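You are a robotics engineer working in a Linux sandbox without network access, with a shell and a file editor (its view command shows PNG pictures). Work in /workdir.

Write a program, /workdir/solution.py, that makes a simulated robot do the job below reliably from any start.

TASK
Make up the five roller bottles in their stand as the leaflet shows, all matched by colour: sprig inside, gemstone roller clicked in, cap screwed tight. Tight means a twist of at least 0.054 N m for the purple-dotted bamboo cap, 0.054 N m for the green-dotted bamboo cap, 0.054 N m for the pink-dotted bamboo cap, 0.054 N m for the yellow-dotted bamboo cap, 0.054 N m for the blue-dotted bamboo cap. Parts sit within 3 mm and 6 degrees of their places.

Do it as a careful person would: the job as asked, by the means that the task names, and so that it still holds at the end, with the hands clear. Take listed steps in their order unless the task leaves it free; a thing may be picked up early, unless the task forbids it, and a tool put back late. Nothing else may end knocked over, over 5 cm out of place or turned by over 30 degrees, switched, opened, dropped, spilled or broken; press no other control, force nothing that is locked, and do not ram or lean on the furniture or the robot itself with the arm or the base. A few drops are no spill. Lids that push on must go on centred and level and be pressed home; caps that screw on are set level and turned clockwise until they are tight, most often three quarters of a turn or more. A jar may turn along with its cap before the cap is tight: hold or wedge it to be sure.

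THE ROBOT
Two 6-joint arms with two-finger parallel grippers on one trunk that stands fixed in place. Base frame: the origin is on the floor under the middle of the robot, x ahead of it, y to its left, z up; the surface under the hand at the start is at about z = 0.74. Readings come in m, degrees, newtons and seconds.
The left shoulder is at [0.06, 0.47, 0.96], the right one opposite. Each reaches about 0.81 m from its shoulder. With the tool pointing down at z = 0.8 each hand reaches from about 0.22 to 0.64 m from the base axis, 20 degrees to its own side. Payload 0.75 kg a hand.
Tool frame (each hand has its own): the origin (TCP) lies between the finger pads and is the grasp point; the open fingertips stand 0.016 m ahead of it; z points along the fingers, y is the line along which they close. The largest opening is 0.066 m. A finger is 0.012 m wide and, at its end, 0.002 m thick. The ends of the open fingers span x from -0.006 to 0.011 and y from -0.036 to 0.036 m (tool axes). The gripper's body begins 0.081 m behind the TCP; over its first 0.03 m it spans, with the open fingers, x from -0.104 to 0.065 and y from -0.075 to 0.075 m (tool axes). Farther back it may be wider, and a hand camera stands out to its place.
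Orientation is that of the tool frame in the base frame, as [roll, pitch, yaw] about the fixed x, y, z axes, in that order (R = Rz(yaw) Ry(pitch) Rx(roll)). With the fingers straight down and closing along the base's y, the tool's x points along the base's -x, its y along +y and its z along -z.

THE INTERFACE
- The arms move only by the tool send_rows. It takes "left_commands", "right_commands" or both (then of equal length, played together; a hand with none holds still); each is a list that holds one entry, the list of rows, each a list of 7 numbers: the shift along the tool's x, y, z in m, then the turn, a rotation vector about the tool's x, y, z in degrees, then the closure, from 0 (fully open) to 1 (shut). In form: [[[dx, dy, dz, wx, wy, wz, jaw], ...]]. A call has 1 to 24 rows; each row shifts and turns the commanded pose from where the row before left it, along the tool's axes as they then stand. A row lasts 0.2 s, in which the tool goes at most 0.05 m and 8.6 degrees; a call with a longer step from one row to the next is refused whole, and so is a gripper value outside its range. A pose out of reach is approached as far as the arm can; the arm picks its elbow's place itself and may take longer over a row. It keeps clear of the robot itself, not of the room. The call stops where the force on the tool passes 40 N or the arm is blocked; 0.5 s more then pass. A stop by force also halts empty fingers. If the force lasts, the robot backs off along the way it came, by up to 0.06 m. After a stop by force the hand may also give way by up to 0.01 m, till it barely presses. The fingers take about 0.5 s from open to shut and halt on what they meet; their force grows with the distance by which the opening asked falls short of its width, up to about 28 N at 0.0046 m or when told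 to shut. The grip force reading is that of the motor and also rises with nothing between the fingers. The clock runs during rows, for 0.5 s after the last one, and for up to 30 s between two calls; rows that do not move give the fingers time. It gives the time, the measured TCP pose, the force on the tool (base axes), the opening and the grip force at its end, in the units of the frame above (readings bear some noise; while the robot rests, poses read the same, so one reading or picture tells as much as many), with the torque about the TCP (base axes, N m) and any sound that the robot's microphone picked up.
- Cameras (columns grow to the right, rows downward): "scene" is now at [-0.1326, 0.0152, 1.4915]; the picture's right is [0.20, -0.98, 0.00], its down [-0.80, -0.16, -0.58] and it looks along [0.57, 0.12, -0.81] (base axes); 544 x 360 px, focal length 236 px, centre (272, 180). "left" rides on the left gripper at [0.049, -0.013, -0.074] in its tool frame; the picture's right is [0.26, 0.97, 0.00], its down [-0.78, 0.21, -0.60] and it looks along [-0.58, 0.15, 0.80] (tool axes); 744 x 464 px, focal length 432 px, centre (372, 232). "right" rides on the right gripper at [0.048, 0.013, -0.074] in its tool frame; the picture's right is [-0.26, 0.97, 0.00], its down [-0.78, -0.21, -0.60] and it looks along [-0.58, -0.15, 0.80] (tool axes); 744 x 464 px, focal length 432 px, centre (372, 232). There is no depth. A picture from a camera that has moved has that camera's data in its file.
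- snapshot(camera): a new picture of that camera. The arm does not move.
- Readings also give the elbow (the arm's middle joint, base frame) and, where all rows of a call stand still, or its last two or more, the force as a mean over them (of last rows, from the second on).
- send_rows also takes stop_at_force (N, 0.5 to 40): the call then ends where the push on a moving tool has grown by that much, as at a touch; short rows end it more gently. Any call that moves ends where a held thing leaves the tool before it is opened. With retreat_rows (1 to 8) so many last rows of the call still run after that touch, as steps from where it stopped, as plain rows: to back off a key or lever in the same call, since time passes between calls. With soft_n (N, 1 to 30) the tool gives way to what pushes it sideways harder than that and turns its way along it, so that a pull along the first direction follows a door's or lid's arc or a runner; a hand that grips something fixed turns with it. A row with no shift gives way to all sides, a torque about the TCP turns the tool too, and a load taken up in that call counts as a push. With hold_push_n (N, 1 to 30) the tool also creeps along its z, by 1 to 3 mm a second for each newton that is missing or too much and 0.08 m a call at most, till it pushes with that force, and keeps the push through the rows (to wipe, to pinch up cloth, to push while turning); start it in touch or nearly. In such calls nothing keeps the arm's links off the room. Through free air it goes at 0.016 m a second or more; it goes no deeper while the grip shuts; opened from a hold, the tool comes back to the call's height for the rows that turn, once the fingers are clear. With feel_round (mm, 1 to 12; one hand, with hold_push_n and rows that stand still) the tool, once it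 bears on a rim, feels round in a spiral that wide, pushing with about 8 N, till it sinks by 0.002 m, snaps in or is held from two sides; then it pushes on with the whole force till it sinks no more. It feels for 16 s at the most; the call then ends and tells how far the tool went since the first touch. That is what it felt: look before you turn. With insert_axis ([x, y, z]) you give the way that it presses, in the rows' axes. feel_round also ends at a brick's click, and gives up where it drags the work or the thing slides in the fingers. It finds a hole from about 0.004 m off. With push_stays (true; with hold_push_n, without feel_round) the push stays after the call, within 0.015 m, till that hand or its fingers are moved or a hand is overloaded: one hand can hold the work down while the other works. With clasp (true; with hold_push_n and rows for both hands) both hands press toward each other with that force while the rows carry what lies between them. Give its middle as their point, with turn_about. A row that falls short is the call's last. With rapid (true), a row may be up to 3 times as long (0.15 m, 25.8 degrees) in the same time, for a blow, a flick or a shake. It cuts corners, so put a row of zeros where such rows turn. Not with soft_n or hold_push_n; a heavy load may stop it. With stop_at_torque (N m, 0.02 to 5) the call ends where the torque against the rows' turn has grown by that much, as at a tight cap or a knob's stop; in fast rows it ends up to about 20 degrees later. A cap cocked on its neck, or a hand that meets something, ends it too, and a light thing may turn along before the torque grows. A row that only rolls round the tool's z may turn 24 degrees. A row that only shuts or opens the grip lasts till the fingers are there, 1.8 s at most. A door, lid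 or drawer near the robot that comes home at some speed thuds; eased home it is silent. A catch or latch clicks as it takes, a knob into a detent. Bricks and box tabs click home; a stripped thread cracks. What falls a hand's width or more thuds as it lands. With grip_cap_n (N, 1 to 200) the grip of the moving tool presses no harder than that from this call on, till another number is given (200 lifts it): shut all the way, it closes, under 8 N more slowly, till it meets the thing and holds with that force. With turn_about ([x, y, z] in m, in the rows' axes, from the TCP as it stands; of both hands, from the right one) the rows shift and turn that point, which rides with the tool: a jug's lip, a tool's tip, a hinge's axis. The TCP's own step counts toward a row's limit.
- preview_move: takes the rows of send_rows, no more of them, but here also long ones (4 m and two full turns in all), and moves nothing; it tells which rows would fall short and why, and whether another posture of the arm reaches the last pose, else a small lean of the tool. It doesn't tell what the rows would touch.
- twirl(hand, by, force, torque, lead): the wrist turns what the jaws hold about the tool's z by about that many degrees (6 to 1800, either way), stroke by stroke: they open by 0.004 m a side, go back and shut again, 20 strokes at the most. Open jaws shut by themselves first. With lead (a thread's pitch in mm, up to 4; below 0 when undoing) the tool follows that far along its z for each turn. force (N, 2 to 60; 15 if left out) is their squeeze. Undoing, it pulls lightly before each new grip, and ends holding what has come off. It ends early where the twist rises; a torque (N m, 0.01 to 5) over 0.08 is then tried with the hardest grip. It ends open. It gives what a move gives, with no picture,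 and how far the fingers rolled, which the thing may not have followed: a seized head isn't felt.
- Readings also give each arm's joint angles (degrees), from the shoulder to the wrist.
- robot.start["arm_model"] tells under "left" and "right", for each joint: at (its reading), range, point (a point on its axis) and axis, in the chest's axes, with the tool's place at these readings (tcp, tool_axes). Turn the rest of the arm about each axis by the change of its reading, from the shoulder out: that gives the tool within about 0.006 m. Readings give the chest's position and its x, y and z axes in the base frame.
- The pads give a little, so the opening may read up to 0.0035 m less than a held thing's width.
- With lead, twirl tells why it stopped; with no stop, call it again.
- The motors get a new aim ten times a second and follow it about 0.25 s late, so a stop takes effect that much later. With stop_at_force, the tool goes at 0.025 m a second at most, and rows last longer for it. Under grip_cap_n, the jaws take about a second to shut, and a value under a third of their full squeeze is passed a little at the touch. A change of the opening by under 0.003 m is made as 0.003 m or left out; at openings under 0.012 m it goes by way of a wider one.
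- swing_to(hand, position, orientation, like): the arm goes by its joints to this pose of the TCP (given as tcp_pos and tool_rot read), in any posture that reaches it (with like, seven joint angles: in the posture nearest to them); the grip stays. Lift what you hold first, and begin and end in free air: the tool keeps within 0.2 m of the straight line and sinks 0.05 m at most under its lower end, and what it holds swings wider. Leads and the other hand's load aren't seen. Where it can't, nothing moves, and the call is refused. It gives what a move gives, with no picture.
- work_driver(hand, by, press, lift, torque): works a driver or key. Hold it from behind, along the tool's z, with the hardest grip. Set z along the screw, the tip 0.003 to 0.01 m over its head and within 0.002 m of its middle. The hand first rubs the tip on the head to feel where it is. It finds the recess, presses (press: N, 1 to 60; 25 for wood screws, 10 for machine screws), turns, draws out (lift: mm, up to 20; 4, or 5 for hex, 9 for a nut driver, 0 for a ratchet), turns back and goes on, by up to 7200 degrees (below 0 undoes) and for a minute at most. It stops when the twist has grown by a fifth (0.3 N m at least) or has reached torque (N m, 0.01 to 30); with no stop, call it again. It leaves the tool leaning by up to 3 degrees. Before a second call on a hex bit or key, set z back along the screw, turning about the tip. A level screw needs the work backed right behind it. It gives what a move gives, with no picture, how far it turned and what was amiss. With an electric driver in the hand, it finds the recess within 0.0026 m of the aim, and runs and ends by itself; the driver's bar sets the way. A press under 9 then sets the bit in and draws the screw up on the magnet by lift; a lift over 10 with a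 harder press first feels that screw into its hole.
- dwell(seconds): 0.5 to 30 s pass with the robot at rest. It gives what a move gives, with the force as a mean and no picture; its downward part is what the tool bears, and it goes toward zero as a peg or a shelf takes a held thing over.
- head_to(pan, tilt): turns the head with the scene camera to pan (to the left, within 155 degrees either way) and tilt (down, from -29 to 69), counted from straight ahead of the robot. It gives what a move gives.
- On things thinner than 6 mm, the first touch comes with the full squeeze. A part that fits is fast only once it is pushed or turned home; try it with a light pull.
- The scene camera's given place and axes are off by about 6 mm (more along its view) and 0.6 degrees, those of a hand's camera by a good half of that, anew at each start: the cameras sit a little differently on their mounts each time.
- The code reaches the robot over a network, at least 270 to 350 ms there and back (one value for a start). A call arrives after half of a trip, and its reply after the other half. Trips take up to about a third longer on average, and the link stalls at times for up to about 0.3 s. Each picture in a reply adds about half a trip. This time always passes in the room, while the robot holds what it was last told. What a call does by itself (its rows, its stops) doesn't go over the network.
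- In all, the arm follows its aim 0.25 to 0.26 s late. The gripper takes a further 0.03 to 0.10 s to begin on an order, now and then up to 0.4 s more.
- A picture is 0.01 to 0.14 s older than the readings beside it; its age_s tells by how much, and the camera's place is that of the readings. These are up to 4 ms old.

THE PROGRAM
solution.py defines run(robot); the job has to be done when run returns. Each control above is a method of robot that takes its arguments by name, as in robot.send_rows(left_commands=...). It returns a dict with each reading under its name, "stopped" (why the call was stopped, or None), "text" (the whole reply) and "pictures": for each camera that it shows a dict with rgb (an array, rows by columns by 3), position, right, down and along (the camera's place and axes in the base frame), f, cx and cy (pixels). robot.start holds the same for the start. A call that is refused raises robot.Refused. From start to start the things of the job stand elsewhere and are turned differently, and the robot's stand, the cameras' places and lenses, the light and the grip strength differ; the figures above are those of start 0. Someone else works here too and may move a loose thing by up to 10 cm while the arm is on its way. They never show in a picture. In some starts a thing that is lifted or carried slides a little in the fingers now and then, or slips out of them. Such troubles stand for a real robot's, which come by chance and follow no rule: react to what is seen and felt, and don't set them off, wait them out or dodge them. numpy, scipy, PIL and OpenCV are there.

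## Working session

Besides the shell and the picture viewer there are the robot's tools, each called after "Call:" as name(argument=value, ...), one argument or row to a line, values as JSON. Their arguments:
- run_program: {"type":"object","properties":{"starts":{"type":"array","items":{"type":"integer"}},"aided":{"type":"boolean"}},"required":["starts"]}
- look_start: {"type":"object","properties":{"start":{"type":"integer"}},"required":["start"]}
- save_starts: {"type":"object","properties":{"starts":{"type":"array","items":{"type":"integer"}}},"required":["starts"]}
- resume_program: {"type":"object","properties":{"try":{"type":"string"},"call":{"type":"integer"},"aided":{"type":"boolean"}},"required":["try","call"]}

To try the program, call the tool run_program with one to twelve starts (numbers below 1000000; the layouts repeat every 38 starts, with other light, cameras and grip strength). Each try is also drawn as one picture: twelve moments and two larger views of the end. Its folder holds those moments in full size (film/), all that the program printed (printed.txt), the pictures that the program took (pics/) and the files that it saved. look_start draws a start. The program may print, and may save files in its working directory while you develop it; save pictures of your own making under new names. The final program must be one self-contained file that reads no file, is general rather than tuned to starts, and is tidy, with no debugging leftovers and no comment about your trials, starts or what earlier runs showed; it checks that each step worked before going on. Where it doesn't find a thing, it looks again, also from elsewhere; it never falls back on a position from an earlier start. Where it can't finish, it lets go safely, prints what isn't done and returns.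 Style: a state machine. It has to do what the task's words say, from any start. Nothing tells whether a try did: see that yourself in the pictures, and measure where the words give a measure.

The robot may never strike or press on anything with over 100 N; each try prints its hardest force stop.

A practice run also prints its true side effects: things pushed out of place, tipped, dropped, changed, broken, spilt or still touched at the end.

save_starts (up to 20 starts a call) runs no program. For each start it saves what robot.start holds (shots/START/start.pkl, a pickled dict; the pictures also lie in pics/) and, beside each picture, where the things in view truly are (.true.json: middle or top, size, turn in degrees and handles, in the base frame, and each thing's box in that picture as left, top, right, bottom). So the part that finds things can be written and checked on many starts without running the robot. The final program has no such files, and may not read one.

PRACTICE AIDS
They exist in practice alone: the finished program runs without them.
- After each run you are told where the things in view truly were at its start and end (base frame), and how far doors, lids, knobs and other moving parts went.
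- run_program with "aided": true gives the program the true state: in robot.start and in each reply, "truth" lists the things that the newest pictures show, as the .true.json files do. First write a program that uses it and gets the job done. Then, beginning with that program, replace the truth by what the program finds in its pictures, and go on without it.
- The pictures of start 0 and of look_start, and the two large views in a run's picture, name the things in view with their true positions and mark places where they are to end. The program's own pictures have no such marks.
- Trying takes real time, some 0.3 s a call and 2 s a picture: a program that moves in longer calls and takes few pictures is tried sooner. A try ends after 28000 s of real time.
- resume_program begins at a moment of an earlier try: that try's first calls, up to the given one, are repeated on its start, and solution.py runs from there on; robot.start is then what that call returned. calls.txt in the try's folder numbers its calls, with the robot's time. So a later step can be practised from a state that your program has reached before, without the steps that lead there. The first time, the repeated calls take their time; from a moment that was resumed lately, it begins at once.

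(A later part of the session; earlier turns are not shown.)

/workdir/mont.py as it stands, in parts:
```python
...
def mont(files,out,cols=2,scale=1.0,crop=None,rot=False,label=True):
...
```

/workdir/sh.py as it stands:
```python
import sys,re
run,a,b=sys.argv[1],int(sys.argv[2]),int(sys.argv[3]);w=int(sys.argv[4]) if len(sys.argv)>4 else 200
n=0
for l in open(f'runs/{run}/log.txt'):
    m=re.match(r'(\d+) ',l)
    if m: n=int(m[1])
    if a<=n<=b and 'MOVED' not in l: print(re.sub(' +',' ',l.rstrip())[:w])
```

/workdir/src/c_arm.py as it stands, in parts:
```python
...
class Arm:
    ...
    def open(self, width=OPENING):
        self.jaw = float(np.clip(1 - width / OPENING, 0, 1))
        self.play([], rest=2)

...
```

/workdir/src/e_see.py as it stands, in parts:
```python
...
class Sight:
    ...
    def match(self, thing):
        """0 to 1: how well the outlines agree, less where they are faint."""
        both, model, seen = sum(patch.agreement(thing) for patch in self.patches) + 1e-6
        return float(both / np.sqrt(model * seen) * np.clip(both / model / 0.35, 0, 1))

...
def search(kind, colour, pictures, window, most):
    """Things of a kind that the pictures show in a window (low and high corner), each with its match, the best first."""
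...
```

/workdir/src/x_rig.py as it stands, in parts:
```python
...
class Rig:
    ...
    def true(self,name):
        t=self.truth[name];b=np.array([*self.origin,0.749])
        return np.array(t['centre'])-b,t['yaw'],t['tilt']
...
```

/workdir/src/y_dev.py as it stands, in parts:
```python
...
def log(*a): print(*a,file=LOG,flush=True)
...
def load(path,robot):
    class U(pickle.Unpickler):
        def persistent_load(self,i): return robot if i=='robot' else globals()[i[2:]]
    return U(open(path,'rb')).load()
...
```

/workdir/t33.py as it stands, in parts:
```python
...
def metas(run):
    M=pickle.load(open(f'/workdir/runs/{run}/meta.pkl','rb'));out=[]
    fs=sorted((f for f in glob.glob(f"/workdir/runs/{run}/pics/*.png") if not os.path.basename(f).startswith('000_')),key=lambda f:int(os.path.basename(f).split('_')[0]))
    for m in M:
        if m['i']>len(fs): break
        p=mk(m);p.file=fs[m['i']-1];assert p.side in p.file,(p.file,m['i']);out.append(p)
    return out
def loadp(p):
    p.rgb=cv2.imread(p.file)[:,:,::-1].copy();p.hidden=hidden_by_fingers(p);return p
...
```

```bash
cd /workdir && for a in "4 320 375" "5 330 540" "6 380 430" "9 415 460"; do set -- $a; echo "== $1"; python sh.py 031_start$1 $2 $3 190 | grep -v "LOCATE\|PLAN\|stand \|VERIFY\|seen.*bottle\|entry\|PICK"; done
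```

```text
== 4
320 lowered [0.0 0.0] z 59.4 0.0/43.6/1 0.2/36.7/2 0.8/29.7/1 0.7/24.5/1 0.6/17.5/1 0.3/10.8/1 0.7/4.0/2 1.1/2.0/-0 0.2/2.6/-0 0.2/1.6/0 0.1/1.1/1 0.1/0.2/2 0.5/-0.3/0 0.3/-2.6/-1
322 lifted m 0.70 foot moved [-1.2 1.0 2.4] turn 4.6 prior err [0.8 -0.3 0.9] tilt 1 w 5.2
331 seen yellow sprig [-74.8 280.7 31.0] [ 0. 0. 10.] m 0.61 err [0.2 0.7 -0.0] tilt 0
 plan ('0.0', 'l25/0-140 q3=117 q5=60', 'open 16.0', 'l25/0-46 q3=73 q5=43', '[43.8 -43.6 91.0]', True)
335 seen yellow sprig [-76.2 279.1 31.0] [ 0. 0. 10.] m 0.72 err [-1.2 -0.9 -0.0] tilt 0
335 seen yellow sprig [-74.6 280.5 31.0] [ 0. 0. 10.] m 0.70 err [0.4 0.5 -0.0] tilt 0
342 grip w 4.7 f 6.6 miss [1.3 -1.4 1.5]
343 lifted m 0.60 foot moved [-1.4 -0.8 1.4] turn -0.5 prior err [-0.3 -0.7 -1.2] tilt 1 w 4.7
345 lifted m 0.59 foot moved [3.1 3.8 3.1] turn 9.4 prior err [-1.4 -1.9 -1.0] tilt 2 w 4.7
345 INSERT yellow sprig t=637
349 held m 0.67 foot moved [-2.0 1.6 1.6] turn 5.0 err [1.7 -1.6 0.1] tilt 2 prior err [1.8 -1.3 -1.4] tilt 2
352 lowered [0.0 0.0] z 92.9 0.2/43.3/2 1.4/37.8/2 0.9/30.9/3
353 TROUBLE it doesn't go in | w 4.7 [43.3 -42.1 171.7] [47.6 34.9 68.6 -3.2 52.5 1.3]
353 RECOVER yellow sprig t=653
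353 SET_DOWN yellow sprig t=653
357 held m 0.60 foot moved [2.6 2.8 2.6] turn 7.6 err [-1.1 -1.1 1.4] tilt 2 prior err [-0.6 -1.2 -0.9] tilt 2
371 seen yellow sprig [-71.9 281.0 31.0] [ 0. 0. 10.] m 0.59 err [2.1 1.0 -0.0] tilt 2
374 seen yellow sprig [-72.2 280.5 31.0] [ 0. 0. 10.] m 0.56 err [1.8 0.5 -0.0] tilt 2
 plan ('0.0', 'l25/0-140 q3=117 q5=60', 'open 16.0', 'l25/0-46 q3=73 q5=43', '[43.8 -43.6 91.0]', True)
== 5
330 lifted m 0.21 foot moved [5.5 -3.1 -1.2] turn -9.5 prior err [0.8 -0.8 0.9] tilt 3 w 4.4
341 seen pink sprig [-72.2 209.4 31.0] [ 0. 0. 10.] m 0.67 err [2.8 1.4 -0.0] tilt 0
346 seen pink sprig [-74.6 208.7 31.0] [ 0. 0. 10.] m 0.68 err [0.4 0.7 -0.0] tilt 0
 plan ('0.0', 'l25/0+86 q3=94 q5=67', 'open 16.0', 'l25/0-43 q3=63 q5=46', '[42.7 2.4 91.0]', True)
349 seen pink sprig [-74.7 210.1 31.0] [ 0. 0. 10.] m 0.78 err [0.3 2.1 -0.0] tilt 0
349 seen pink sprig [-74.6 208.3 31.0] [ 0. 0. 10.] m 0.72 err [0.4 0.3 -0.0] tilt 0
354 grip w 2.8 f 7.6 miss [0.2 -1.4 -0.5]
355 lifted m 0.45 foot moved [-1.7 8.2 2.5] turn -8.4 prior err [1.3 0.6 0.0] tilt 1 w 2.8
357 lifted m 0.59 foot moved [-0.4 -2.2 3.2] turn 6.3 prior err [0.4 0.7 0.3] tilt 2 w 2.8
357 INSERT pink sprig t=630
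360 held m 0.58 foot moved [-4.1 3.4 4.7] turn 11.4 err [-0.2 -1.3 3.7] tilt 1 prior err [-0.6 -0.4 -0.3] tilt 1
370 lowered [0.0 0.0] z 59.8 0.9/43.0/1 1.4/38.6/2 1.6/30.7/1 0.3/25.0/2 0.1/18.2/1 1.1/11.0/1 0.7/5.0/2 0.6/2.7/1 0.3/0.9/1 1.3/-2.2/1
372 lifted m 0.21 foot moved [-5.1 2.1 -1.9] turn 4.4 prior err [-0.2 -0.3 -0.2] tilt 0 w 2.8
381 seen blue sprig [-72.8 173.8 31.0] [ 0. 0. 10.] m 0.66 err [2.2 1.8 -0.0] tilt 0
384 seen blue sprig [-74.6 172.3 31.0] [ 0. 0. 10.] m 0.68 err [0.4 0.3 -0.0] tilt 0
 plan ('0.9', 'l45/0-37 q3=137 q5=-22', 'open 16.0', 'l45/0-37 q3=61 q5=25', '[42.5 -89.7 91.0]', True)
391 seen blue sprig [-74.0 171.7 31.0] [ 0. 0. 10.] m 0.80 err [1.0 -0.3 -0.0] tilt 0
391 seen blue sprig [-74.6 172.2 31.0] [ 0. 0. 10.] m 0.72 err [0.4 0.2 -0.0] tilt 0
399 grip w 4.2 f 7.4 miss [0.3 0.5 -0.6]
400 lifted m 0.62 foot moved [3.2 -1.9 3.6] turn -3.0 prior err [-0.6 -0.4 -0.3] tilt 1 w 4.2
402 lifted m 0.72 foot moved [1.2 -0.7 3.7] turn 0.4 prior err [-0.7 0.2 -0.0] tilt 1 w 4.4
402 INSERT blue sprig t=695
404 TROUBLE the arm didn't get where it was sent | w 4.4 [-71.4 171.2 161.4] [ 37.3 1.4 132.1 -27.3 -0.5 33.5]
404 RECOVER blue sprig t=700
404 SET_DOWN blue sprig t=700
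407 held m 0.69 foot moved [3.5 -2.0 3.2] turn -3.6 err [1.3 -0.8 2.8] tilt 3 prior err [-0.6 -0.0 -0.3] tilt 3
419 seen blue sprig [-73.7 170.6 31.0] [ 0. 0. 10.] m 0.02 err [28.3 -11.4 18.0] tilt 113
422 seen blue sprig [-102.5 182.9 13.0] [-7.6 5.1 -4. ] m 0.76 err [-0.5 0.9 -0.0] tilt 113
 plan ('4.9', 'l65/1+0 q3=146 q5=-45', 'open 16.0', 'l65/1-61 q3=79 q5=-20', '[42.5 -89.7 91.0]', True)
428 seen blue sprig [-101.2 182.3 13.0] [-7.6 5.1 -4. ] m 0.69 err [0.8 0.3 -0.0] tilt 113
428 seen blue sprig [-102.3 182.8 13.0] [-7.6 5.1 -4. ] m 0.71 err [-0.3 0.8 -0.0] tilt 113
437 grip w 3.2 f 7.1 miss [-0.3 0.4 0.3]
438 lifted m 1.00 foot moved [1.7 -2.0 -3.0] turn 7.8 prior err [-1.0 0.1 -2.0] tilt 114 w 3.2
440 lifted m 1.00 foot moved [2.2 0.5 -0.3] turn 3.8 prior err [-0.3 0.5 -0.8] tilt 113 w 3.2
440 INSERT blue sprig t=764
444 held m 1.00 foot moved [-1.0 -1.5 -1.3] turn 3.8 err [-1.1 -0.3 -0.8] tilt 1 prior err [0.9 -0.5 0.6] tilt 1
450 lowered [0.0 0.0] z 72.0 0.7/45.6/1 1.8/37.8/0 0.3/31.1/1 0.4/24.3/2 0.5/17.2/2 0.3/10.0/3
451 TROUBLE it doesn't go in | w 3.2 [37.9 -80.6 159.0] [ 43.7 41.8 77. -84.2 -17.3 -97.3]
451 RECOVER blue sprig t=784
451 SET_DOWN blue sprig t=784
457 held m 1.00 foot moved [2.2 0.5 -0.3] turn 3.8 err [0.9 1.5 -0.1] tilt 113 prior err [-0.7 0.6 -1.7] tilt 113
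470 seen blue sprig [-101.2 180.3 13.0] [-7.1 5.7 -4. ] m 0.67 err [-0.2 0.3 -0.0] tilt 113
473 seen blue sprig [-101.7 179.7 13.0] [-7.3 5.5 -4. ] m 0.71 err [-0.7 -0.3 -0.0] tilt 113
 plan ('4.9', 'l65/1+0 q3=146 q5=-45', 'open 16.0', 'l65/1-61 q3=79 q5=-20', '[42.5 -89.7 91.0]', True)
480 seen blue sprig [-100.3 179.8 13.0] [-7.1 5.7 -4. ] m 0.53 err [0.7 -0.2 -0.0] tilt 113
480 seen blue sprig [-101.2 180.4 13.0] [-7.2 5.7 -4. ] m 0.61 err [-0.2 0.4 -0.0] tilt 113
489 grip w 2.8 f 7.5 miss [-0.4 -0.4 0.3]
490 lifted m 0.93 foot moved [0.8 0.2 -0.9] turn 1.5 prior err [-0.6 0.1 -1.1] tilt 114 w 2.8
492 lifted m 0.03 foot moved [1.5 -0.0 -3.7] turn 4.8 prior err [-0.3 0.7 -0.4] tilt 112 w 2.8
492 INSERT blue sprig t=859
496 held m 0.48 foot moved [-0.9 -0.5 -0.2] turn 0.4 err [-1.3 0.3 0.6] tilt 1 prior err [-0.3 0.7 0.8] tilt 1
506 lowered [0.0 0.0] z 60.0 0.8/43.4/1 1.2/35.9/0 1.1/29.5/2 1.0/22.8/1 0.9/14.4/2 0.1/10.4/2 3.5/0.3/1 2.8/-0.5/2 2.4/-0.9/1 2.3/-2.0/2
508 lifted m 0.72 foot moved [-1.0 -0.6 -0.1] turn 0.2 prior err [0.2 -0.2 0.7] tilt 1 w 2.8
519 seen green sprig [-72.6 137.4 31.0] [ 0. 0. 10.] m 0.58 err [2.4 1.4 -0.0] tilt 0
 plan ('0.0', 'l25/0+78 q3=81 q5=73', 'open 16.0', 'l25/0-40 q3=75 q5=41', '[42.8 48.7 91.0]', True)
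524 seen green sprig [-74.6 139.4 31.0] [ 0. 0. 10.] m 0.70 err [0.4 3.4 -0.0] tilt 0
524 seen green sprig [-74.6 136.7 31.0] [ 0. 0. 10.] m 0.67 err [0.4 0.7 -0.0] tilt 0
530 grip w 5.6 f 7.5 miss [0.2 -1.7 2.3]
531 lifted m 0.62 foot moved [-1.6 -1.9 3.8] turn 7.0 prior err [1.6 0.9 -0.0] tilt 1 w 5.6
533 lifted m 0.66 foot moved [-1.4 -4.2 4.1] turn 9.9 prior err [0.5 1.1 0.4] tilt 2 w 5.6
533 INSERT green sprig t=930
536 held m 0.69 foot moved [-1.9 2.6 3.4] turn 7.7 err [1.5 -1.2 3.0] tilt 0 prior err [0.2 -1.0 -0.2] tilt 0
== 6
385 seen yellow sprig [-72.3 281.9 31.0] [ 0. 0. 10.] m 0.59 err [2.7 1.9 -0.0] tilt 0
388 seen yellow sprig [-74.6 280.6 31.0] [ 0. 0. 10.] m 0.68 err [0.4 0.6 -0.0] tilt 0
 plan ('0.5', 'l35/0-156 q3=101 q5=72', 'open 16.0', 'l35/0-52 q3=57 q5=38', '[45.0 -45.7 91.0]', True)
392 seen yellow sprig [-77.3 278.7 31.0] [ 0. 0. 10.] m 0.68 err [-2.3 -1.3 -0.0] tilt 0
392 seen yellow sprig [-75.2 280.1 31.0] [ 0. 0. 10.] m 0.64 err [-0.2 0.1 -0.0] tilt 0
400 grip w 4.3 f 7.3 miss [1.0 0.1 -0.8]
401 lifted m 0.30 foot moved [2.5 2.4 0.0] turn 4.2 prior err [-2.4 -0.9 0.9] tilt 0 w 4.3
403 lifted m 0.55 foot moved [5.4 3.2 2.4] turn 9.6 prior err [-1.6 -1.5 1.2] tilt 1 w 4.3
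403 INSERT yellow sprig t=765
407 held m 0.57 foot moved [-2.9 2.6 1.1] turn 5.7 err [0.6 -1.5 1.6] tilt 0 prior err [1.6 -1.7 0.6] tilt 0
422 lowered [0.0 0.0] z 57.9 0.2/42.6/1 0.3/36.3/1 0.9/30.5/2 0.1/24.5/1 0.7/16.9/1 0.4/10.7/1 0.7/4.4/2 1.0/2.3/-0 0.2/2.7/1 0.2/2.2/0 0.4/0.4/0 0.3/-0.1/1 0.5/0.2/1 0.7/-0.8/1 0.1/-4.1/0
424 lifted m 0.23 foot moved [-0.1 1.3 -0.4] turn 1.1 prior err [2.5 -1.9 1.0] tilt 1 w 4.3
== 9
419 seen pink sprig [-72.1 211.3 31.0] [ 0. 0. 10.] m 0.70 err [2.9 3.3 -0.0] tilt 0
422 seen pink sprig [-74.6 208.5 31.0] [ 0. 0. 10.] m 0.74 err [0.4 0.5 -0.0] tilt 0
 plan ('0.0', 'l25/0-148 q3=127 q5=54', 'open 16.0', 'l25/0-43 q3=105 q5=28', '[45.5 0.4 91.0]', True)
426 seen pink sprig [-75.1 208.5 31.0] [ 0. 0. 10.] m 0.85 err [-0.1 0.5 -0.0] tilt 0
426 seen pink sprig [-74.7 208.6 31.0] [ 0. 0. 10.] m 0.76 err [0.3 0.6 -0.0] tilt 0
432 grip w 4.9 f 7.0 miss [-0.4 0.2 -0.9]
433 lifted m 0.73 foot moved [-5.0 -3.5 1.5] turn -6.6 prior err [1.0 1.3 -0.2] tilt 0 w 4.9
435 lifted m 0.74 foot moved [-2.8 -2.6 1.5] turn -3.3 prior err [0.3 0.7 0.4] tilt 0 w 4.9
435 INSERT pink sprig t=762
439 held m 0.77 foot moved [-1.8 1.8 4.0] turn 7.6 err [0.7 0.1 3.8] tilt 2 prior err [-0.5 1.1 0.1] tilt 2
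443 lowered [0.0 0.0] z 87.7 1.2/44.6/1 0.4/38.2/2 0.7/32.7/1 1.1/25.7/3
444 TROUBLE it doesn't go in | w 4.9 [43.5 1.8 167.4] [ 44. 15.4 101. -1.4 37.9 3.5]
444 RECOVER pink sprig t=777
444 SET_DOWN pink sprig t=777
448 held m 0.72 foot moved [-3.2 -2.3 1.3] turn -3.8 err [-0.4 -1.2 1.2] tilt 2 prior err [1.1 0.1 0.0] tilt 2
```

```bash
cd /workdir && cat > t35.py <<'E'
import re,sys,glob,numpy as np
for f in sorted(glob.glob(f'runs/{sys.argv[1]}_*/log.txt')):
    cur='';out=[]
    for l in open(f):
        m=re.match(r'\d+ ([A-Z_]+) (.*) t=',l)
        if m: cur=m[2]
        m=re.search(r"plan \('.*?', '(\S+)",l)
        if m: pl=m[1]
        m=re.search(r'(\d+) +grip w (\S+) f (\S+)',l)
        if m and 'sprig' in cur: out.append('%s:%s %s w%s f%s'%(m[1],cur[:2],pl[1:3],m[2],m[3]))
    print(f[5:-8],' | '.join(out))
E
python t35.py 031; python t35.py 027; grep -h -A12 '"heather sprig"' shots/5/pics/*left.true.json | tr -d ' \n' | cut -c1-400; echo; python - <<'E'
import json,glob
for f in glob.glob('/workdir/shots/5/pics/*.true.json'):
    d=json.load(open(f));d=d if isinstance(d,list) else d.get('things',d)
    for t in d:
        if 'sprig' in t['name']: print(t['name'],t['size'])
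E
```

```text
031_start0 296:pi 25 w5.0 f7.1 | 334:gr 25 w5.6 f6.6 | 370:ye 35 w4.5 f6.5 | 416:pu 25 w5.6 f6.6 | 458:bl 35 w5.2 f6.2
031_start10 360:ye 35 w5.3 f6.3 | 409:pi 25 w5.3 f6.7 | 450:bl 45 w5.7 f6.1 | 501:gr 25 w6.1 f4.3 | 543:pu 25 w6.1 f6.5
031_start2 445:ye 25 w5.6 f5.8 | 488:pi 25 w5.4 f6.5 | 539:bl 25 w5.6 f6.1 | 585:gr 25 w5.8 f6.3 | 632:pu 25 w5.8 f5.7
031_start3 422:gr 25 w5.7 f7.1 | 465:pu 25 w5.7 f7.3 | 517:pi 45 w5.3 f7.0 | 561:ye 55 w5.1 f6.8 | 603:bl 35 w5.3 f7.2
031_start4 299:bl 25 w5.2 f7.5 | 342:ye 25 w4.7 f6.6 | 383:ye 25 w5.2 f4.5 | 423:pi 25 w4.4 f7.4 | 462:gr 25 w5.7 f6.7 | 502:pu 25 w5.7 f6.9
031_start5 308:ye 35 w4.4 f7.0 | 354:pi 25 w2.8 f7.6 | 399:bl 45 w4.2 f7.4 | 437:bl 65 w3.2 f7.1 | 489:bl 65 w2.8 f7.5 | 530:gr 25 w5.6 f7.5 | 570:pu 25 w5.6 f7.5
031_start6 315:pi 25 w5.1 f6.9 | 354:gr 25 w5.5 f7.7 | 400:ye 35 w4.3 f7.3 | 454:bl 35 w4.7 f7.1 | 556:pu 25 w5.5 f7.9
031_start7 291:bl 25 w6.1 f3.1 | 334:ye 25 w5.5 f5.5 | 372:pi 25 w5.5 f6.4 | 415:gr 25 w5.8 f5.8 | 461:pu 25 w5.8 f6.1
031_start8 
031_start9 345:bl 25 w4.9 f7.2 | 389:ye 25 w5.3 f6.7 | 432:pi 25 w4.9 f7.0 | 473:pi 25 w4.9 f7.8 | 522:gr 25 w5.6 f7.4 | 567:pu 25 w5.9 f6.7
027_start1 555:pi 25 w5.1 f6.7 | 601:gr 25 w5.4 f7.2 | 645:ye 35 w4.8 f7.6 | 696:pu 25 w5.8 f6.6 | 734:bl 35 w5.1 f6.7
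027_start5 1101:ye 35 w5.4 f6.5 | 1138:pi 25 w4.0 f7.3 | 1183:bl 45 w5.0 f7.1 | 1232:gr 25 w5.6 f7.0
{"time_s":0.0,"things":[{"name":"lavenderrollerbottle","centre":[0.528,0.321,0.793],"size":[0.023,0.023,0.088],"yaw":-93.0,"tilt":0,"foot_top_z":[0.749,0.837],"box":[486,209,515,284]},{"name":"lavendersprig","centre":[0.4,0.279,0.78],"size":[0.007,0.007,0.062],"yaw":-90.0,"tilt":0,"foot_top_z":[0.749,0.811],"box":[513,61,545,90]},{"name":"rosemaryrollerbottle","centre":[0.611,0.305,0.793],"size":[

lavender sprig [0.007, 0.007, 0.062]
rosemary sprig [0.007, 0.007, 0.062]
heather sprig [0.007, 0.007, 0.062]
goldenrod sprig [0.007, 0.007, 0.062]
cornflower sprig [0.007, 0.007, 0.062]
lavender sprig [0.007, 0.007, 0.062]
rosemary sprig [0.007, 0.007, 0.062]
heather sprig [0.007, 0.007, 0.062]
goldenrod sprig [0.007, 0.007, 0.062]
cornflower sprig [0.007, 0.007, 0.062]
lavender sprig [0.007, 0.007, 0.062]
rosemary sprig [0.007, 0.007, 0.062]
heather sprig [0.007, 0.007, 0.062]
goldenrod sprig [0.007, 0.007, 0.062]
cornflower sprig [0.007, 0.007, 0.062]
```

```bash
cd /workdir && python - <<'E'
from t33 import *
ims=[]
for run,ns in (('031_start5',(355,357,360,400,438,531)),('031_start6',(401,403)),('031_start4',(343,426)),('031_start9',(433,474))):
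    for p in metas(run):
        if p.n in ns:
            loadp(p);im=p.rgb[140:464,220:540,::-1].copy();cv2.putText(im,'%s %d w%.1f'%(run[4:],p.n,p.width*1000),(3,14),0,.5,(0,255,255));ims.append(im)
mont(ims,'v/a.png',4)
E
```

```text
(no output)
```

View /workdir/v/a.png

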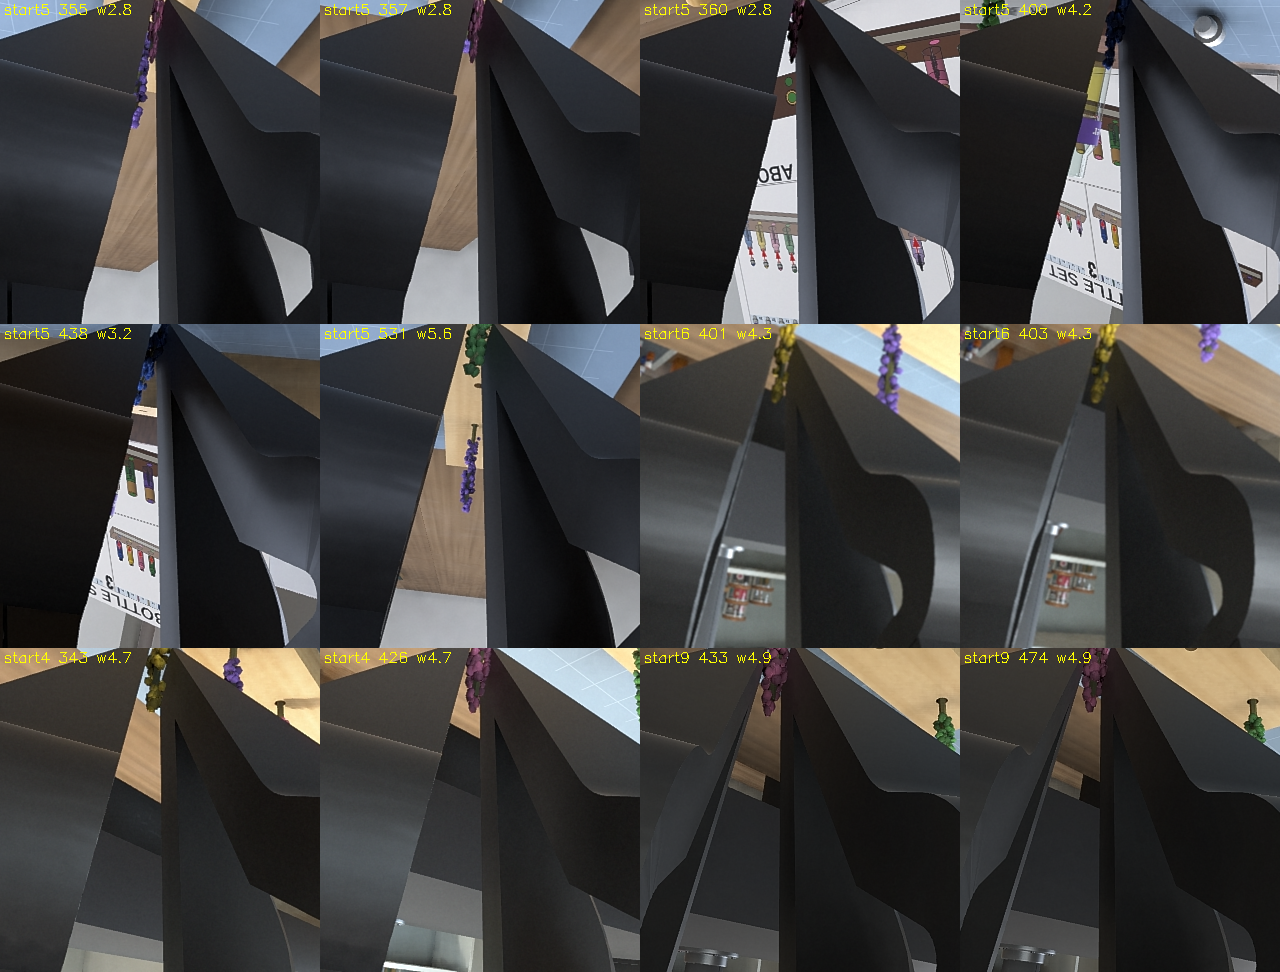

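```bash
cd /workdir && sed -n '398,412p' runs/031_start5/calls.txt | cut -c1-260; echo; python sh.py 031_start6 600 730 170 | grep "plan\|TROUBLE"; sed -n '636,650p' runs/031_start6/calls.txt | cut -c1-260; python sh.py 031_start3 1180 1220 170 | grep "plan\|TROUBLE";python sh.py 031_start10 1790 2000 170 | grep "plan\|TROUBLE"; python sh.py 031_start4 690 770 170 | grep "plan\|TROUBLE\|lowered\|entry\|held"
```

```text
398 614.2 s send_rows
399 616.8 s send_rows
400 617.1 s snapshot
401 619.6 s send_rows
402 619.9 s snapshot
403 622.1 s send_rows
404 623.2 s send_rows
405 625.6 s send_rows
406 626.6 s send_rows
407 626.9 s snapshot
408 628.9 s send_rows
409 630.3 s send_rows
410 631.9 s send_rows
411 633.5 s send_rows
412 634.8 s send_rows

 plan ('0.5', 'r43/1+0 q3=111 q5=-22', 'open 23.6', 'r43/1-11 q3=59 q5=63', '[45.0 0.4 97.0]', True)
642 TROUBLE the arm didn't get where it was sent | w 13.3 [-102.7 41.3 196.6] [ 52.1 22.1 93.6 -126.7 -36.2 57.5]
 plan ('0.5', 'r43/1+0 q3=111 q5=-21', 'open 23.6', 'r43/1-11 q3=59 q5=64', '[45.0 0.4 97.0]', True)
685 TROUBLE the arm didn't get where it was sent | w 12.9 [-112.0 39.8 191.4] [ 52.5 22.4 93.4 -128.3 -38.3 58.8]
 plan ('0.6', 'r43/1+0 q3=110 q5=-21', 'open 23.6', 'r43/1-11 q3=59 q5=64', '[45.0 0.4 97.0]', True)
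725 TROUBLE the arm didn't get where it was sent | w 12.5 [-49.6 -6.1 155.6] [ 54.1 20. 109. -47.8 -0.3 43.5]
636 1102.3 s snapshot
637 1104.2 s send_rows
638 1104.6 s snapshot
639 1107.5 s send_rows
640 1109.0 s send_rows
641 1111.0 s send_rows
642 1114.9 s send_rows
643 1120.4 s send_rows
644 1120.8 s snapshot
645 1122.3 s send_rows
646 1123.4 s send_rows
647 1124.5 s send_rows
648 1125.5 s send_rows
649 1126.6 s send_rows
650 1127.7 s send_rows
 plan ('0.1', 'l38/1+0 q3=110 q5=-22', 'open 33.0', 'l38/1-56 q3=76 q5=27', '[41.2 95.2 102.0]', True)
1219 TROUBLE the arm didn't get where it was sent | w 21.9 [-133.5 55.9 173.7] [ 62.4 19.9 107.7 73.9 -5.3 -40.4]
 plan ('0.2', 'l38/1+0 q3=110 q5=-20', 'open 33.0', 'l38/1-27 q3=87 q5=24', '[43.9 46.7 102.0]', True)
1824 TROUBLE the arm didn't get where it was sent | w 22.0 [-95.0 -19.8 140.7] [ 45.2 25.2 104.4 -94.7 -22.4 -7.5]
 plan ('3.7', 'r90/0+0 q3=56 q5=67', 'open 33.0', 'r90/0+0 q3=56 q5=66', '[-110.0 -35.0 11.5]', False)
 plan ('3.7', 'r90/0+0 q3=56 q5=66', 'open 33.0', 'r90/0+0 q3=56 q5=66', '[-110.0 -35.0 11.5]', False)
1909 TROUBLE out of reach | w 21.7 [-111.6 -32.3 47.3] [ 57.6 52.9 56.2 0.3 69.7 -68.9]
 plan ('4.4', 'r38/1+94 q3=61 q5=56', 'open 33.0', 'r38/1+0 q3=74 q5=66', '[-20.0 -140.0 11.5]', False)
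 plan ('0.4', 'l38/1+0 q3=59 q5=28', 'open 33.0', 'l38/1-12 q3=92 q5=30', '[45.1 92.7 102.0]', True)
1979 TROUBLE the fingers didn't get round the part | w 33.1 [-29.2 -135.9 24.0] [ 61.8 62.1 57.9 -61. 30.6 81.7]
 plan ('0.7', 'l43/1+0 q3=55 q5=31', 'open 33.0', 'l43/1+23 q3=73 q5=62', '[45.1 92.7 102.0]', True)
 plan ('0.7', 'r43/1+0 q3=108 q5=-20', 'open 23.6', 'r43/1+29 q3=55 q5=38', '[43.8 2.8 97.0]', True)
721 held m 0.67 foot moved [3.4 3.1 0.8] turn 20.9 err [-0.8 0.9 0.2] tilt 1 prior err [-0.7 -0.2 0.1] tilt 1
 entry tilt 0 q3 53 seat err [-0.2 -0.2]
721 TROUBLE out of reach | w 13.0 [35.8 -4.8 138.9] [ 59.6 50.7 53.4 -30.9 42.3 -137. ]
726 held m 0.51 foot moved [-0.7 -0.3 3.5] turn -11.7 err [0.3 0.0 0.7] tilt 115 prior err [0.8 -0.0 -0.6] tilt 115
 plan ('0.7', 'r43/1+0 q3=107 q5=-19', 'open 23.6', 'r43/1+29 q3=55 q5=37', '[43.8 2.8 97.0]', True)
766 held m 0.67 foot moved [3.3 3.0 0.8] turn 21.2 err [-0.4 1.4 0.7] tilt 0 prior err [-0.2 0.4 0.7] tilt 0
 entry tilt 0 q3 52 seat err [-0.2 -0.2]
766 TROUBLE out of reach | w 13.0 [34.5 -3.4 139.8] [ 59.6 50.9 52.5 -29.4 43. -138.3]
```

```bash
cd /workdir && cat > t36.py <<'E'
import re,sys,glob,numpy as np
for f in sorted(glob.glob(f'runs/{sys.argv[1]}_*/log.txt')):
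    out={};cur=None
    for l in open(f):
        m=re.match(r'\d+ ([A-Z_]+) (.*) t=',l)
        if m:
            if cur and cur[1]: out.setdefault(cur[0],[]).append(str(cur[1]-(cur[0]=='bottle' and m[1]=='VERIFY'))+('' if m[1] in('PRESS','VERIFY') else 'X'))
            cur=[m[2].split()[1],0] if m[1]=='INSERT' else None
        if cur and 'lowered' in l: cur[1]+=1
    print(f[9:-8],' | '.join(k+' '+' '.join(v) for k,v in out.items()))
E
python t36.py 031; python sh.py 031_start4 1500 1900 200 | grep -A12 "INSERT purple cap" | head -24;  python sh.py 031_start4 500 1000 140 | grep -A14 "PRESS purple roller" | head -20
```

```text
start0 bottle 1 1 1 1 1 | sprig 1 1 1 1 1 | roller 1 2 1 1 9X 1 | cap 1 1 1 1 1
start10 bottle 1 1 1 1 1 | sprig 1 1 1 1 1 | roller 3 1 1 1 1 | cap 1 1 1 1 1
start2 bottle 1 1 1 1 1 | sprig 1 1 1 1 1 | roller 9X 3 2 2 1 1 | cap 1 1 1 1 1
start3 bottle 1 1 1 1 1 | sprig 1 1 1 1 1 | roller 1 1 1 1 1 | cap 1 1 1 1 1
start4 bottle 1 1 1 1 1 | sprig 1 1X 1 1 1 1 | roller 1 1 1 1 1 | cap 1 1 1 9X 9X 9X 9X 9X 9X 9X 9X 1
start5 bottle 1 1 1 1 1 | sprig 1 1 1X 1 1 1 | roller 1 1 1 3 5 | cap 2 1 1 1 1
start6 bottle 1 1 1 1 1 | sprig 1 1 1 1 1 | roller 1 1 1 2 5
start7 bottle 1 1 1 1 1 | sprig 1 1 1 1 1 | roller 1 1 1 1 1 | cap 1 4 1 1 1
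start8 
start9 bottle 1 1 1 1 1 | sprig 1 1 1X 1 1 1 | roller 1 1 2 1 1 | cap 2 2 1 1 1
1551 INSERT purple cap t=2678
1556 held m 0.86 foot moved [0.1 -0.3 0.1] turn -1.0 err [0.5 0.7 0.8] tilt 0 prior err [0.7 1.2 0.8] tilt 0
 entry tilt 0 q3 64 seat err [-0.8 -39.4]
1559 lowered [0.0 0.0] z 113.0 0.5/11.4/0 0.4/5.4/3 1.0/5.0/10
1563 lowered [1.0 0.7] z 113.3 0.1/13.1/-2 1.1/7.8/-1 1.4/5.3/6
1567 lowered [-1.0 -0.7] z 113.0 1.1/12.5/-2 0.3/6.8/1 1.0/5.0/8
1571 lowered [-0.7 1.0] z 113.3 1.0/12.7/0 1.0/7.0/2 0.8/5.3/8
1575 lowered [0.7 -1.0] z 113.0 0.6/12.2/1 1.7/6.8/1 1.0/5.0/8
1580 lowered [0.7 2.3] z 112.8 1.1/12.0/-1 0.5/5.7/-0 0.4/4.7/4 0.2/4.8/7
1584 lowered [-0.7 -2.3] z 113.3 0.7/14.0/-1 1.4/6.2/1 1.4/5.3/6
1588 lowered [-2.3 0.7] z 113.0 1.0/12.8/-0 0.5/6.1/-1 1.0/5.0/6
1592 lowered [2.3 -0.7] z 113.1 0.3/12.8/0 2.0/7.4/2 1.1/5.1/7
1593 TROUBLE it doesn't go in | w 21.6 [51.5 102.1 143.7] [22.2 43.8 63.5 32.5 89.3 66. ]
--
1655 INSERT purple cap t=2812
1660 held m 0.84 foot moved [-0.3 -0.5 0.2] turn -0.9 err [0.3 0.8 0.4] tilt 0 prior err [0.7 1.5 0.2] tilt 0
 entry tilt 0 q3 63 seat err [-0.8 -39.4]
1664 lowered [0.0 0.0] z 112.8 1.1/12.7/2 0.5/6.6/1 0.6/4.9/4 1.6/4.8/13
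1670 lowered [1.0 0.7] z 112.5 1.5/13.4/-1 0.9/7.6/-0 0.8/4.5/4 0.9/4.5/5 0.5/4.5/8
1674 lowered [-1.0 -0.7] z 112.8 0.9/11.2/1 0.7/4.9/1 1.8/4.8/6
1680 lowered [-0.7 1.0] z 112.5 1.2/14.4/-2 0.8/7.5/-0 0.3/4.7/3 0.5/4.4/5 0.7/4.5/8
1685 lowered [0.7 -1.0] z 112.4 1.2/12.9/1 1.8/6.8/0 0.8/4.8/4 0.8/4.4/12
1690 lowered [0.7 2.3] z 112.4 1.0/11.5/-1 0.1/6.1/-0 0.8/4.4/5 0.9/4.4/9
1695 lowered [-0.7 -2.3] z 112.6 0.4/11.1/0 0.3/4.8/1 1.1/4.8/5 1.8/4.6/10
985 PRESS purple roller t=1558
986 press 4 [44.3 93.9 88.0] [ 3.1 -1.1 6.9]
987 press 8 [44.2 94.7 87.7] [ 0.1 -0.3 10.4]
988 press 11 [44.2 95.3 87.7] [ 2.1 -1.2 13. ]
989 TEXT heard: snap
989 press 14 [44.0 96.0 86.9] [ 1.1 -1.2 14.8]
993 VERIFY purple roller t=1574
997 stand [38.9 2.6] 0.1 2 ('[39.0 2.0 14.0]', 0.0)
997 seen purple bottle [45.0 94.1 50.0] [ 0. 0. 10.] m 0.62 err [1.0 0.1 -0.0] tilt 0
997 seen purple roller [45.0 94.1 96.8] [ 0. 0. 10.] m 0.53 err [1.0 0.1 -0.2] tilt 0
997 LOCATE a cap t=1579
```

```bash
cd /workdir && python sh.py 031_start5 1000 2400 150 | grep -B7 -A10 "heard: pop" | head -30; python sh.py 031_start5 1200 2400 150 | grep -A16 "INSERT yellow cap" | head -40; python sh.py 031_start6 730 2700 150 | grep -v seen | awk 'NR%1==0' | grep "SURVEY\|INSERT\|TROUBLE\|VERIFY" | awk '{printf "%s %s %s %s; ",$1,substr($2,1,3),$3,$4}'
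```

```text
1090 INSERT yellow cap t=1635
1094 held m 0.36 foot moved [-2.2 -2.8 0.2] turn -9.1 err [-0.8 -0.4 -1.1] tilt 0 prior err [0.1 0.4 -1.1] tilt 0
 entry tilt 0 q3 72 seat err [-0.1 -0.1]
1108 lowered [0.0 0.0] z 91.3 1.8/13.4/-2 2.8/7.7/1 0.7/3.3/1 0.3/2.0/-0 0.9/1.5/2 1.0/-0.7/0 0.7/-1.5/1 0.9/-3.5/0 0.8/-5.3/1 1.0/-7.5/1 1.3/-9.1/-0 
1129 lowered [1.0 0.7] z 89.8 1.0/12.5/0 0.9/6.5/0 0.5/3.7/0 1.2/2.2/0 0.7/2.1/-0 1.6/2.1/-0 1.6/0.6/-2 1.2/1.4/1 0.7/0.9/-1 0.6/0.4/2 1.4/-0.5/1 1.4/
1129 PRESS yellow cap t=1692
1130 press 3 [44.5 -41.1 89.9] [-0.4 -0.6 3.1]
1131 TEXT heard: pop
1131 press 6 [42.6 -42.7 86.5] [-0.5 -1. 2.4]
1135 VERIFY yellow cap t=1704
1142 stand [38.4 2.7] -0.2 4 ('[38.0 2.0 14.0]', 0.0)
1142 seen yellow bottle [44.6 -42.9 50.0] [ 0. 0. 10.] m 0.42 err [0.6 0.1 -0.0] tilt 0
1142 seen yellow cap [44.6 -43.0 100.3] [ 0. 0. 10.] m 0.23 err [0.6 0.0 -1.7] tilt 0 (old)
1142 SURVEY yellow cap t=1709
1204 seen blue cap [-22.5 -135.2 11.5] [-6.7 -7.4 0. ] m 0.82 err [0.5 -0.2 -0.5] tilt 90
1204 seen green cap [109.8 -266.1 11.5] [-8.3 -5.6 0. ] m 0.80 err [-0.2 -0.1 -0.5] tilt 90
1204 seen a cap [-20.1 -267.1 11.5] [9.9 1.3 0. ] m 0.69 err [-0.1 -0.1 -0.5] tilt 90 pink-d
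1204 seen a cap [144.9 -158.5 7.2] [ 9. -4.3 -0.2] m 0.27 err [7.9 -0.5 -3.8] tilt 91 purple
758 INS green roller; 781 VER green roller; 784 SUR green roller; 901 INS yellow roller; 924 VER yellow roller; 989 INS purple roller; 1011 VER purple roller; 1068 INS blue roller; 1097 VER blue roller; 1123 INS pink roller; 1185 VER pink roller; 1188 SUR pink roller; 1248 SUR pink roller; 1308 SUR pink roller; 1368 SUR pink roller; 1428 SUR pink roller; 
```

```bash
cd /workdir && grep -h "MOVED roller bottle stand" runs/031_start*/log.txt | wc -l; grep "MOVED roller bottle stand" runs/031_start*/log.txt | cut -c10-130 | head -30; python sh.py 031_start4 1380 1556 150 | grep -v "lifted\|press " | tail -42
```

```text
2
start4/log.txt:1553  MOVED roller bottle stand since 1552 [37.0 4.0 14.0] -> [39.0 44.0 14.0] 0
start4/log.txt:2258  MOVED roller bottle stand since 2257 [39.0 42.0 14.0] -> [42.0 57.0 14.0] 0
1403 LOCATE green cap t=2308
1406 seen green cap [-109.5 -70.4 11.5] [-0.7 10. 0. ] m 0.77 err [-0.5 0.6 -0.5] tilt 90
1406 PLAN green cap t=2311
 plan ('0.4', 'l38/1+0 q3=111 q5=-31', 'open 33.0', 'l38/1-123 q3=66 q5=78', '[43.3 49.4 102.0]', True)
1406 PICK green cap t=2311
1413 seen green cap [-108.6 -72.0 11.5] [-0.7 10. 0. ] m 0.83 err [0.4 -1.0 -0.5] tilt 90
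1413 seen green cap [-109.3 -71.0 11.5] [-0.4 10. 0. ] m 0.75 err [-0.3 0.0 -0.5] tilt 90
1418 grip w 21.8 f 32.9 miss [0.9 -0.1 -0.1]
1421 INSERT green cap t=2328
1427 held m 0.88 foot moved [-0.5 -0.5 0.2] turn -0.6 err [0.1 0.6 -0.6] tilt 1 prior err [0.7 1.2 -0.8] tilt 1
 entry tilt 0 q3 63 seat err [-0.7 1.4]
1443 lowered [0.0 0.0] z 86.6 0.3/12.2/0 0.7/5.3/1 0.6/1.9/2 0.3/1.2/-0 0.3/-0.2/-0 0.3/-1.3/-0 0.2/-1.7/1 0.3/-1.8/1 0.2/-3.9/1 1.7/-5.8/1 1.3/-9.5/1
1443 PRESS green cap t=2355
1449 VERIFY green cap t=2365
1454 stand [38.2 3.3] -0.4 3 ('[38.0 3.0 14.0]', 0.0)
1454 seen green bottle [45.4 48.5 50.0] [ 0. 0. 10.] m 0.50 err [1.4 0.5 -0.0] tilt 0
1454 seen green cap [45.4 48.5 101.7] [ 0. 0. 10.] m 0.64 err [1.4 0.5 -0.3] tilt 0
1454 SCREW green cap t=2370
 stroke left (14, 0, 24, array([ 44.8, 36. , 76.3, -16.3, 59.9, 59.3]), array([ 37.6, 50.8, 48.7, 5.5, 91.5, -138.3]))
1465 turned 184 False [43.5 50.1 98.1] [-3.7 2.3 8.7] Mz 0.06 cap [42.0 49.0 100.0] -103 bottle 67 tilt 0 rel 170
1474 turned 184 False [43.8 50.0 99.5] [-3.3 1.2 10.6] Mz 0.00 cap [43.0 49.0 99.0] 77 bottle 63 tilt 0 rel 346
1486 turned 183 False [43.0 50.8 99.7] [-2.6 1.9 11.6] Mz 0.03 cap [42.0 50.0 97.0] -102 bottle 60 tilt 0 rel 162
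1496 turned 183 False [45.0 50.5 101.3] [-3. 3.4 12.6] Mz 0.08 cap [44.0 50.0 97.0] 80 bottle -107 tilt 0 rel 173
1506 turned 183 False [44.8 51.0 101.1] [-3.5 3.1 11.9] Mz 0.10 cap [43.0 50.0 97.0] -100 bottle 73 tilt 0 rel 173
1513 STOP stopped in row 16 (left hand): the torque grew by the amount asked; the commanded pose is
1514 turned 57 True [43.9 49.2 102.5] [ 0.8 -0.5 5.4] Mz -0.05 cap [44.0 48.0 98.0] -153 bottle 22 tilt 1 rel 175
1522 STOP stopped in row 21 (left hand): the torque grew by the amount asked; the commanded pose is
1523 turned 80 True [43.3 49.7 101.2] [ 0.8 -1.1 4.6] Mz 0.00 cap [42.0 50.0 97.0] 126 bottle -52 tilt 1 rel 182
1533 stand [37.6 3.7] -0.4 4 ('[37.0 4.0 14.0]', 0.0)
1533 seen green bottle [43.8 49.0 50.0] [ 0. 0. 10.] m 0.46 err [1.8 0.0 -0.0] tilt 0
1533 seen green cap [43.8 48.8 96.6] [ 0. 0. 10.] m 0.62 err [1.8 -0.2 -0.4] tilt 0
1533 LOCATE purple cap t=2658
1536 seen purple cap [-49.2 -69.7 11.5] [-5.5 8.3 0. ] m 0.77 err [-0.2 0.3 0.5] tilt 90
1536 PLAN purple cap t=2663
 plan ('0.1', 'l38/1+0 q3=109 q5=-21', 'open 33.0', 'l38/1-131 q3=66 q5=84', '[43.2 95.6 102.0]', True)
1536 PICK purple cap t=2663
1543 seen purple cap [-49.2 -69.3 11.5] [-5.6 8.3 0. ] m 0.82 err [-0.2 0.7 0.5] tilt 90
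1543 seen purple cap [-49.2 -69.6 11.5] [-5.6 8.3 0. ] m 0.80 err [-0.2 0.4 0.5] tilt 90
1548 grip w 21.6 f 32.8 miss [0.4 -1.4 0.3]
1551 INSERT purple cap t=2678
1556 held m 0.86 foot moved [0.1 -0.3 0.1] turn -1.0 err [0.5 0.7 0.8] tilt 0 prior err [0.7 1.2 0.8] tilt 0
 entry tilt 0 q3 64 seat err [-0.8 -39.4]
```

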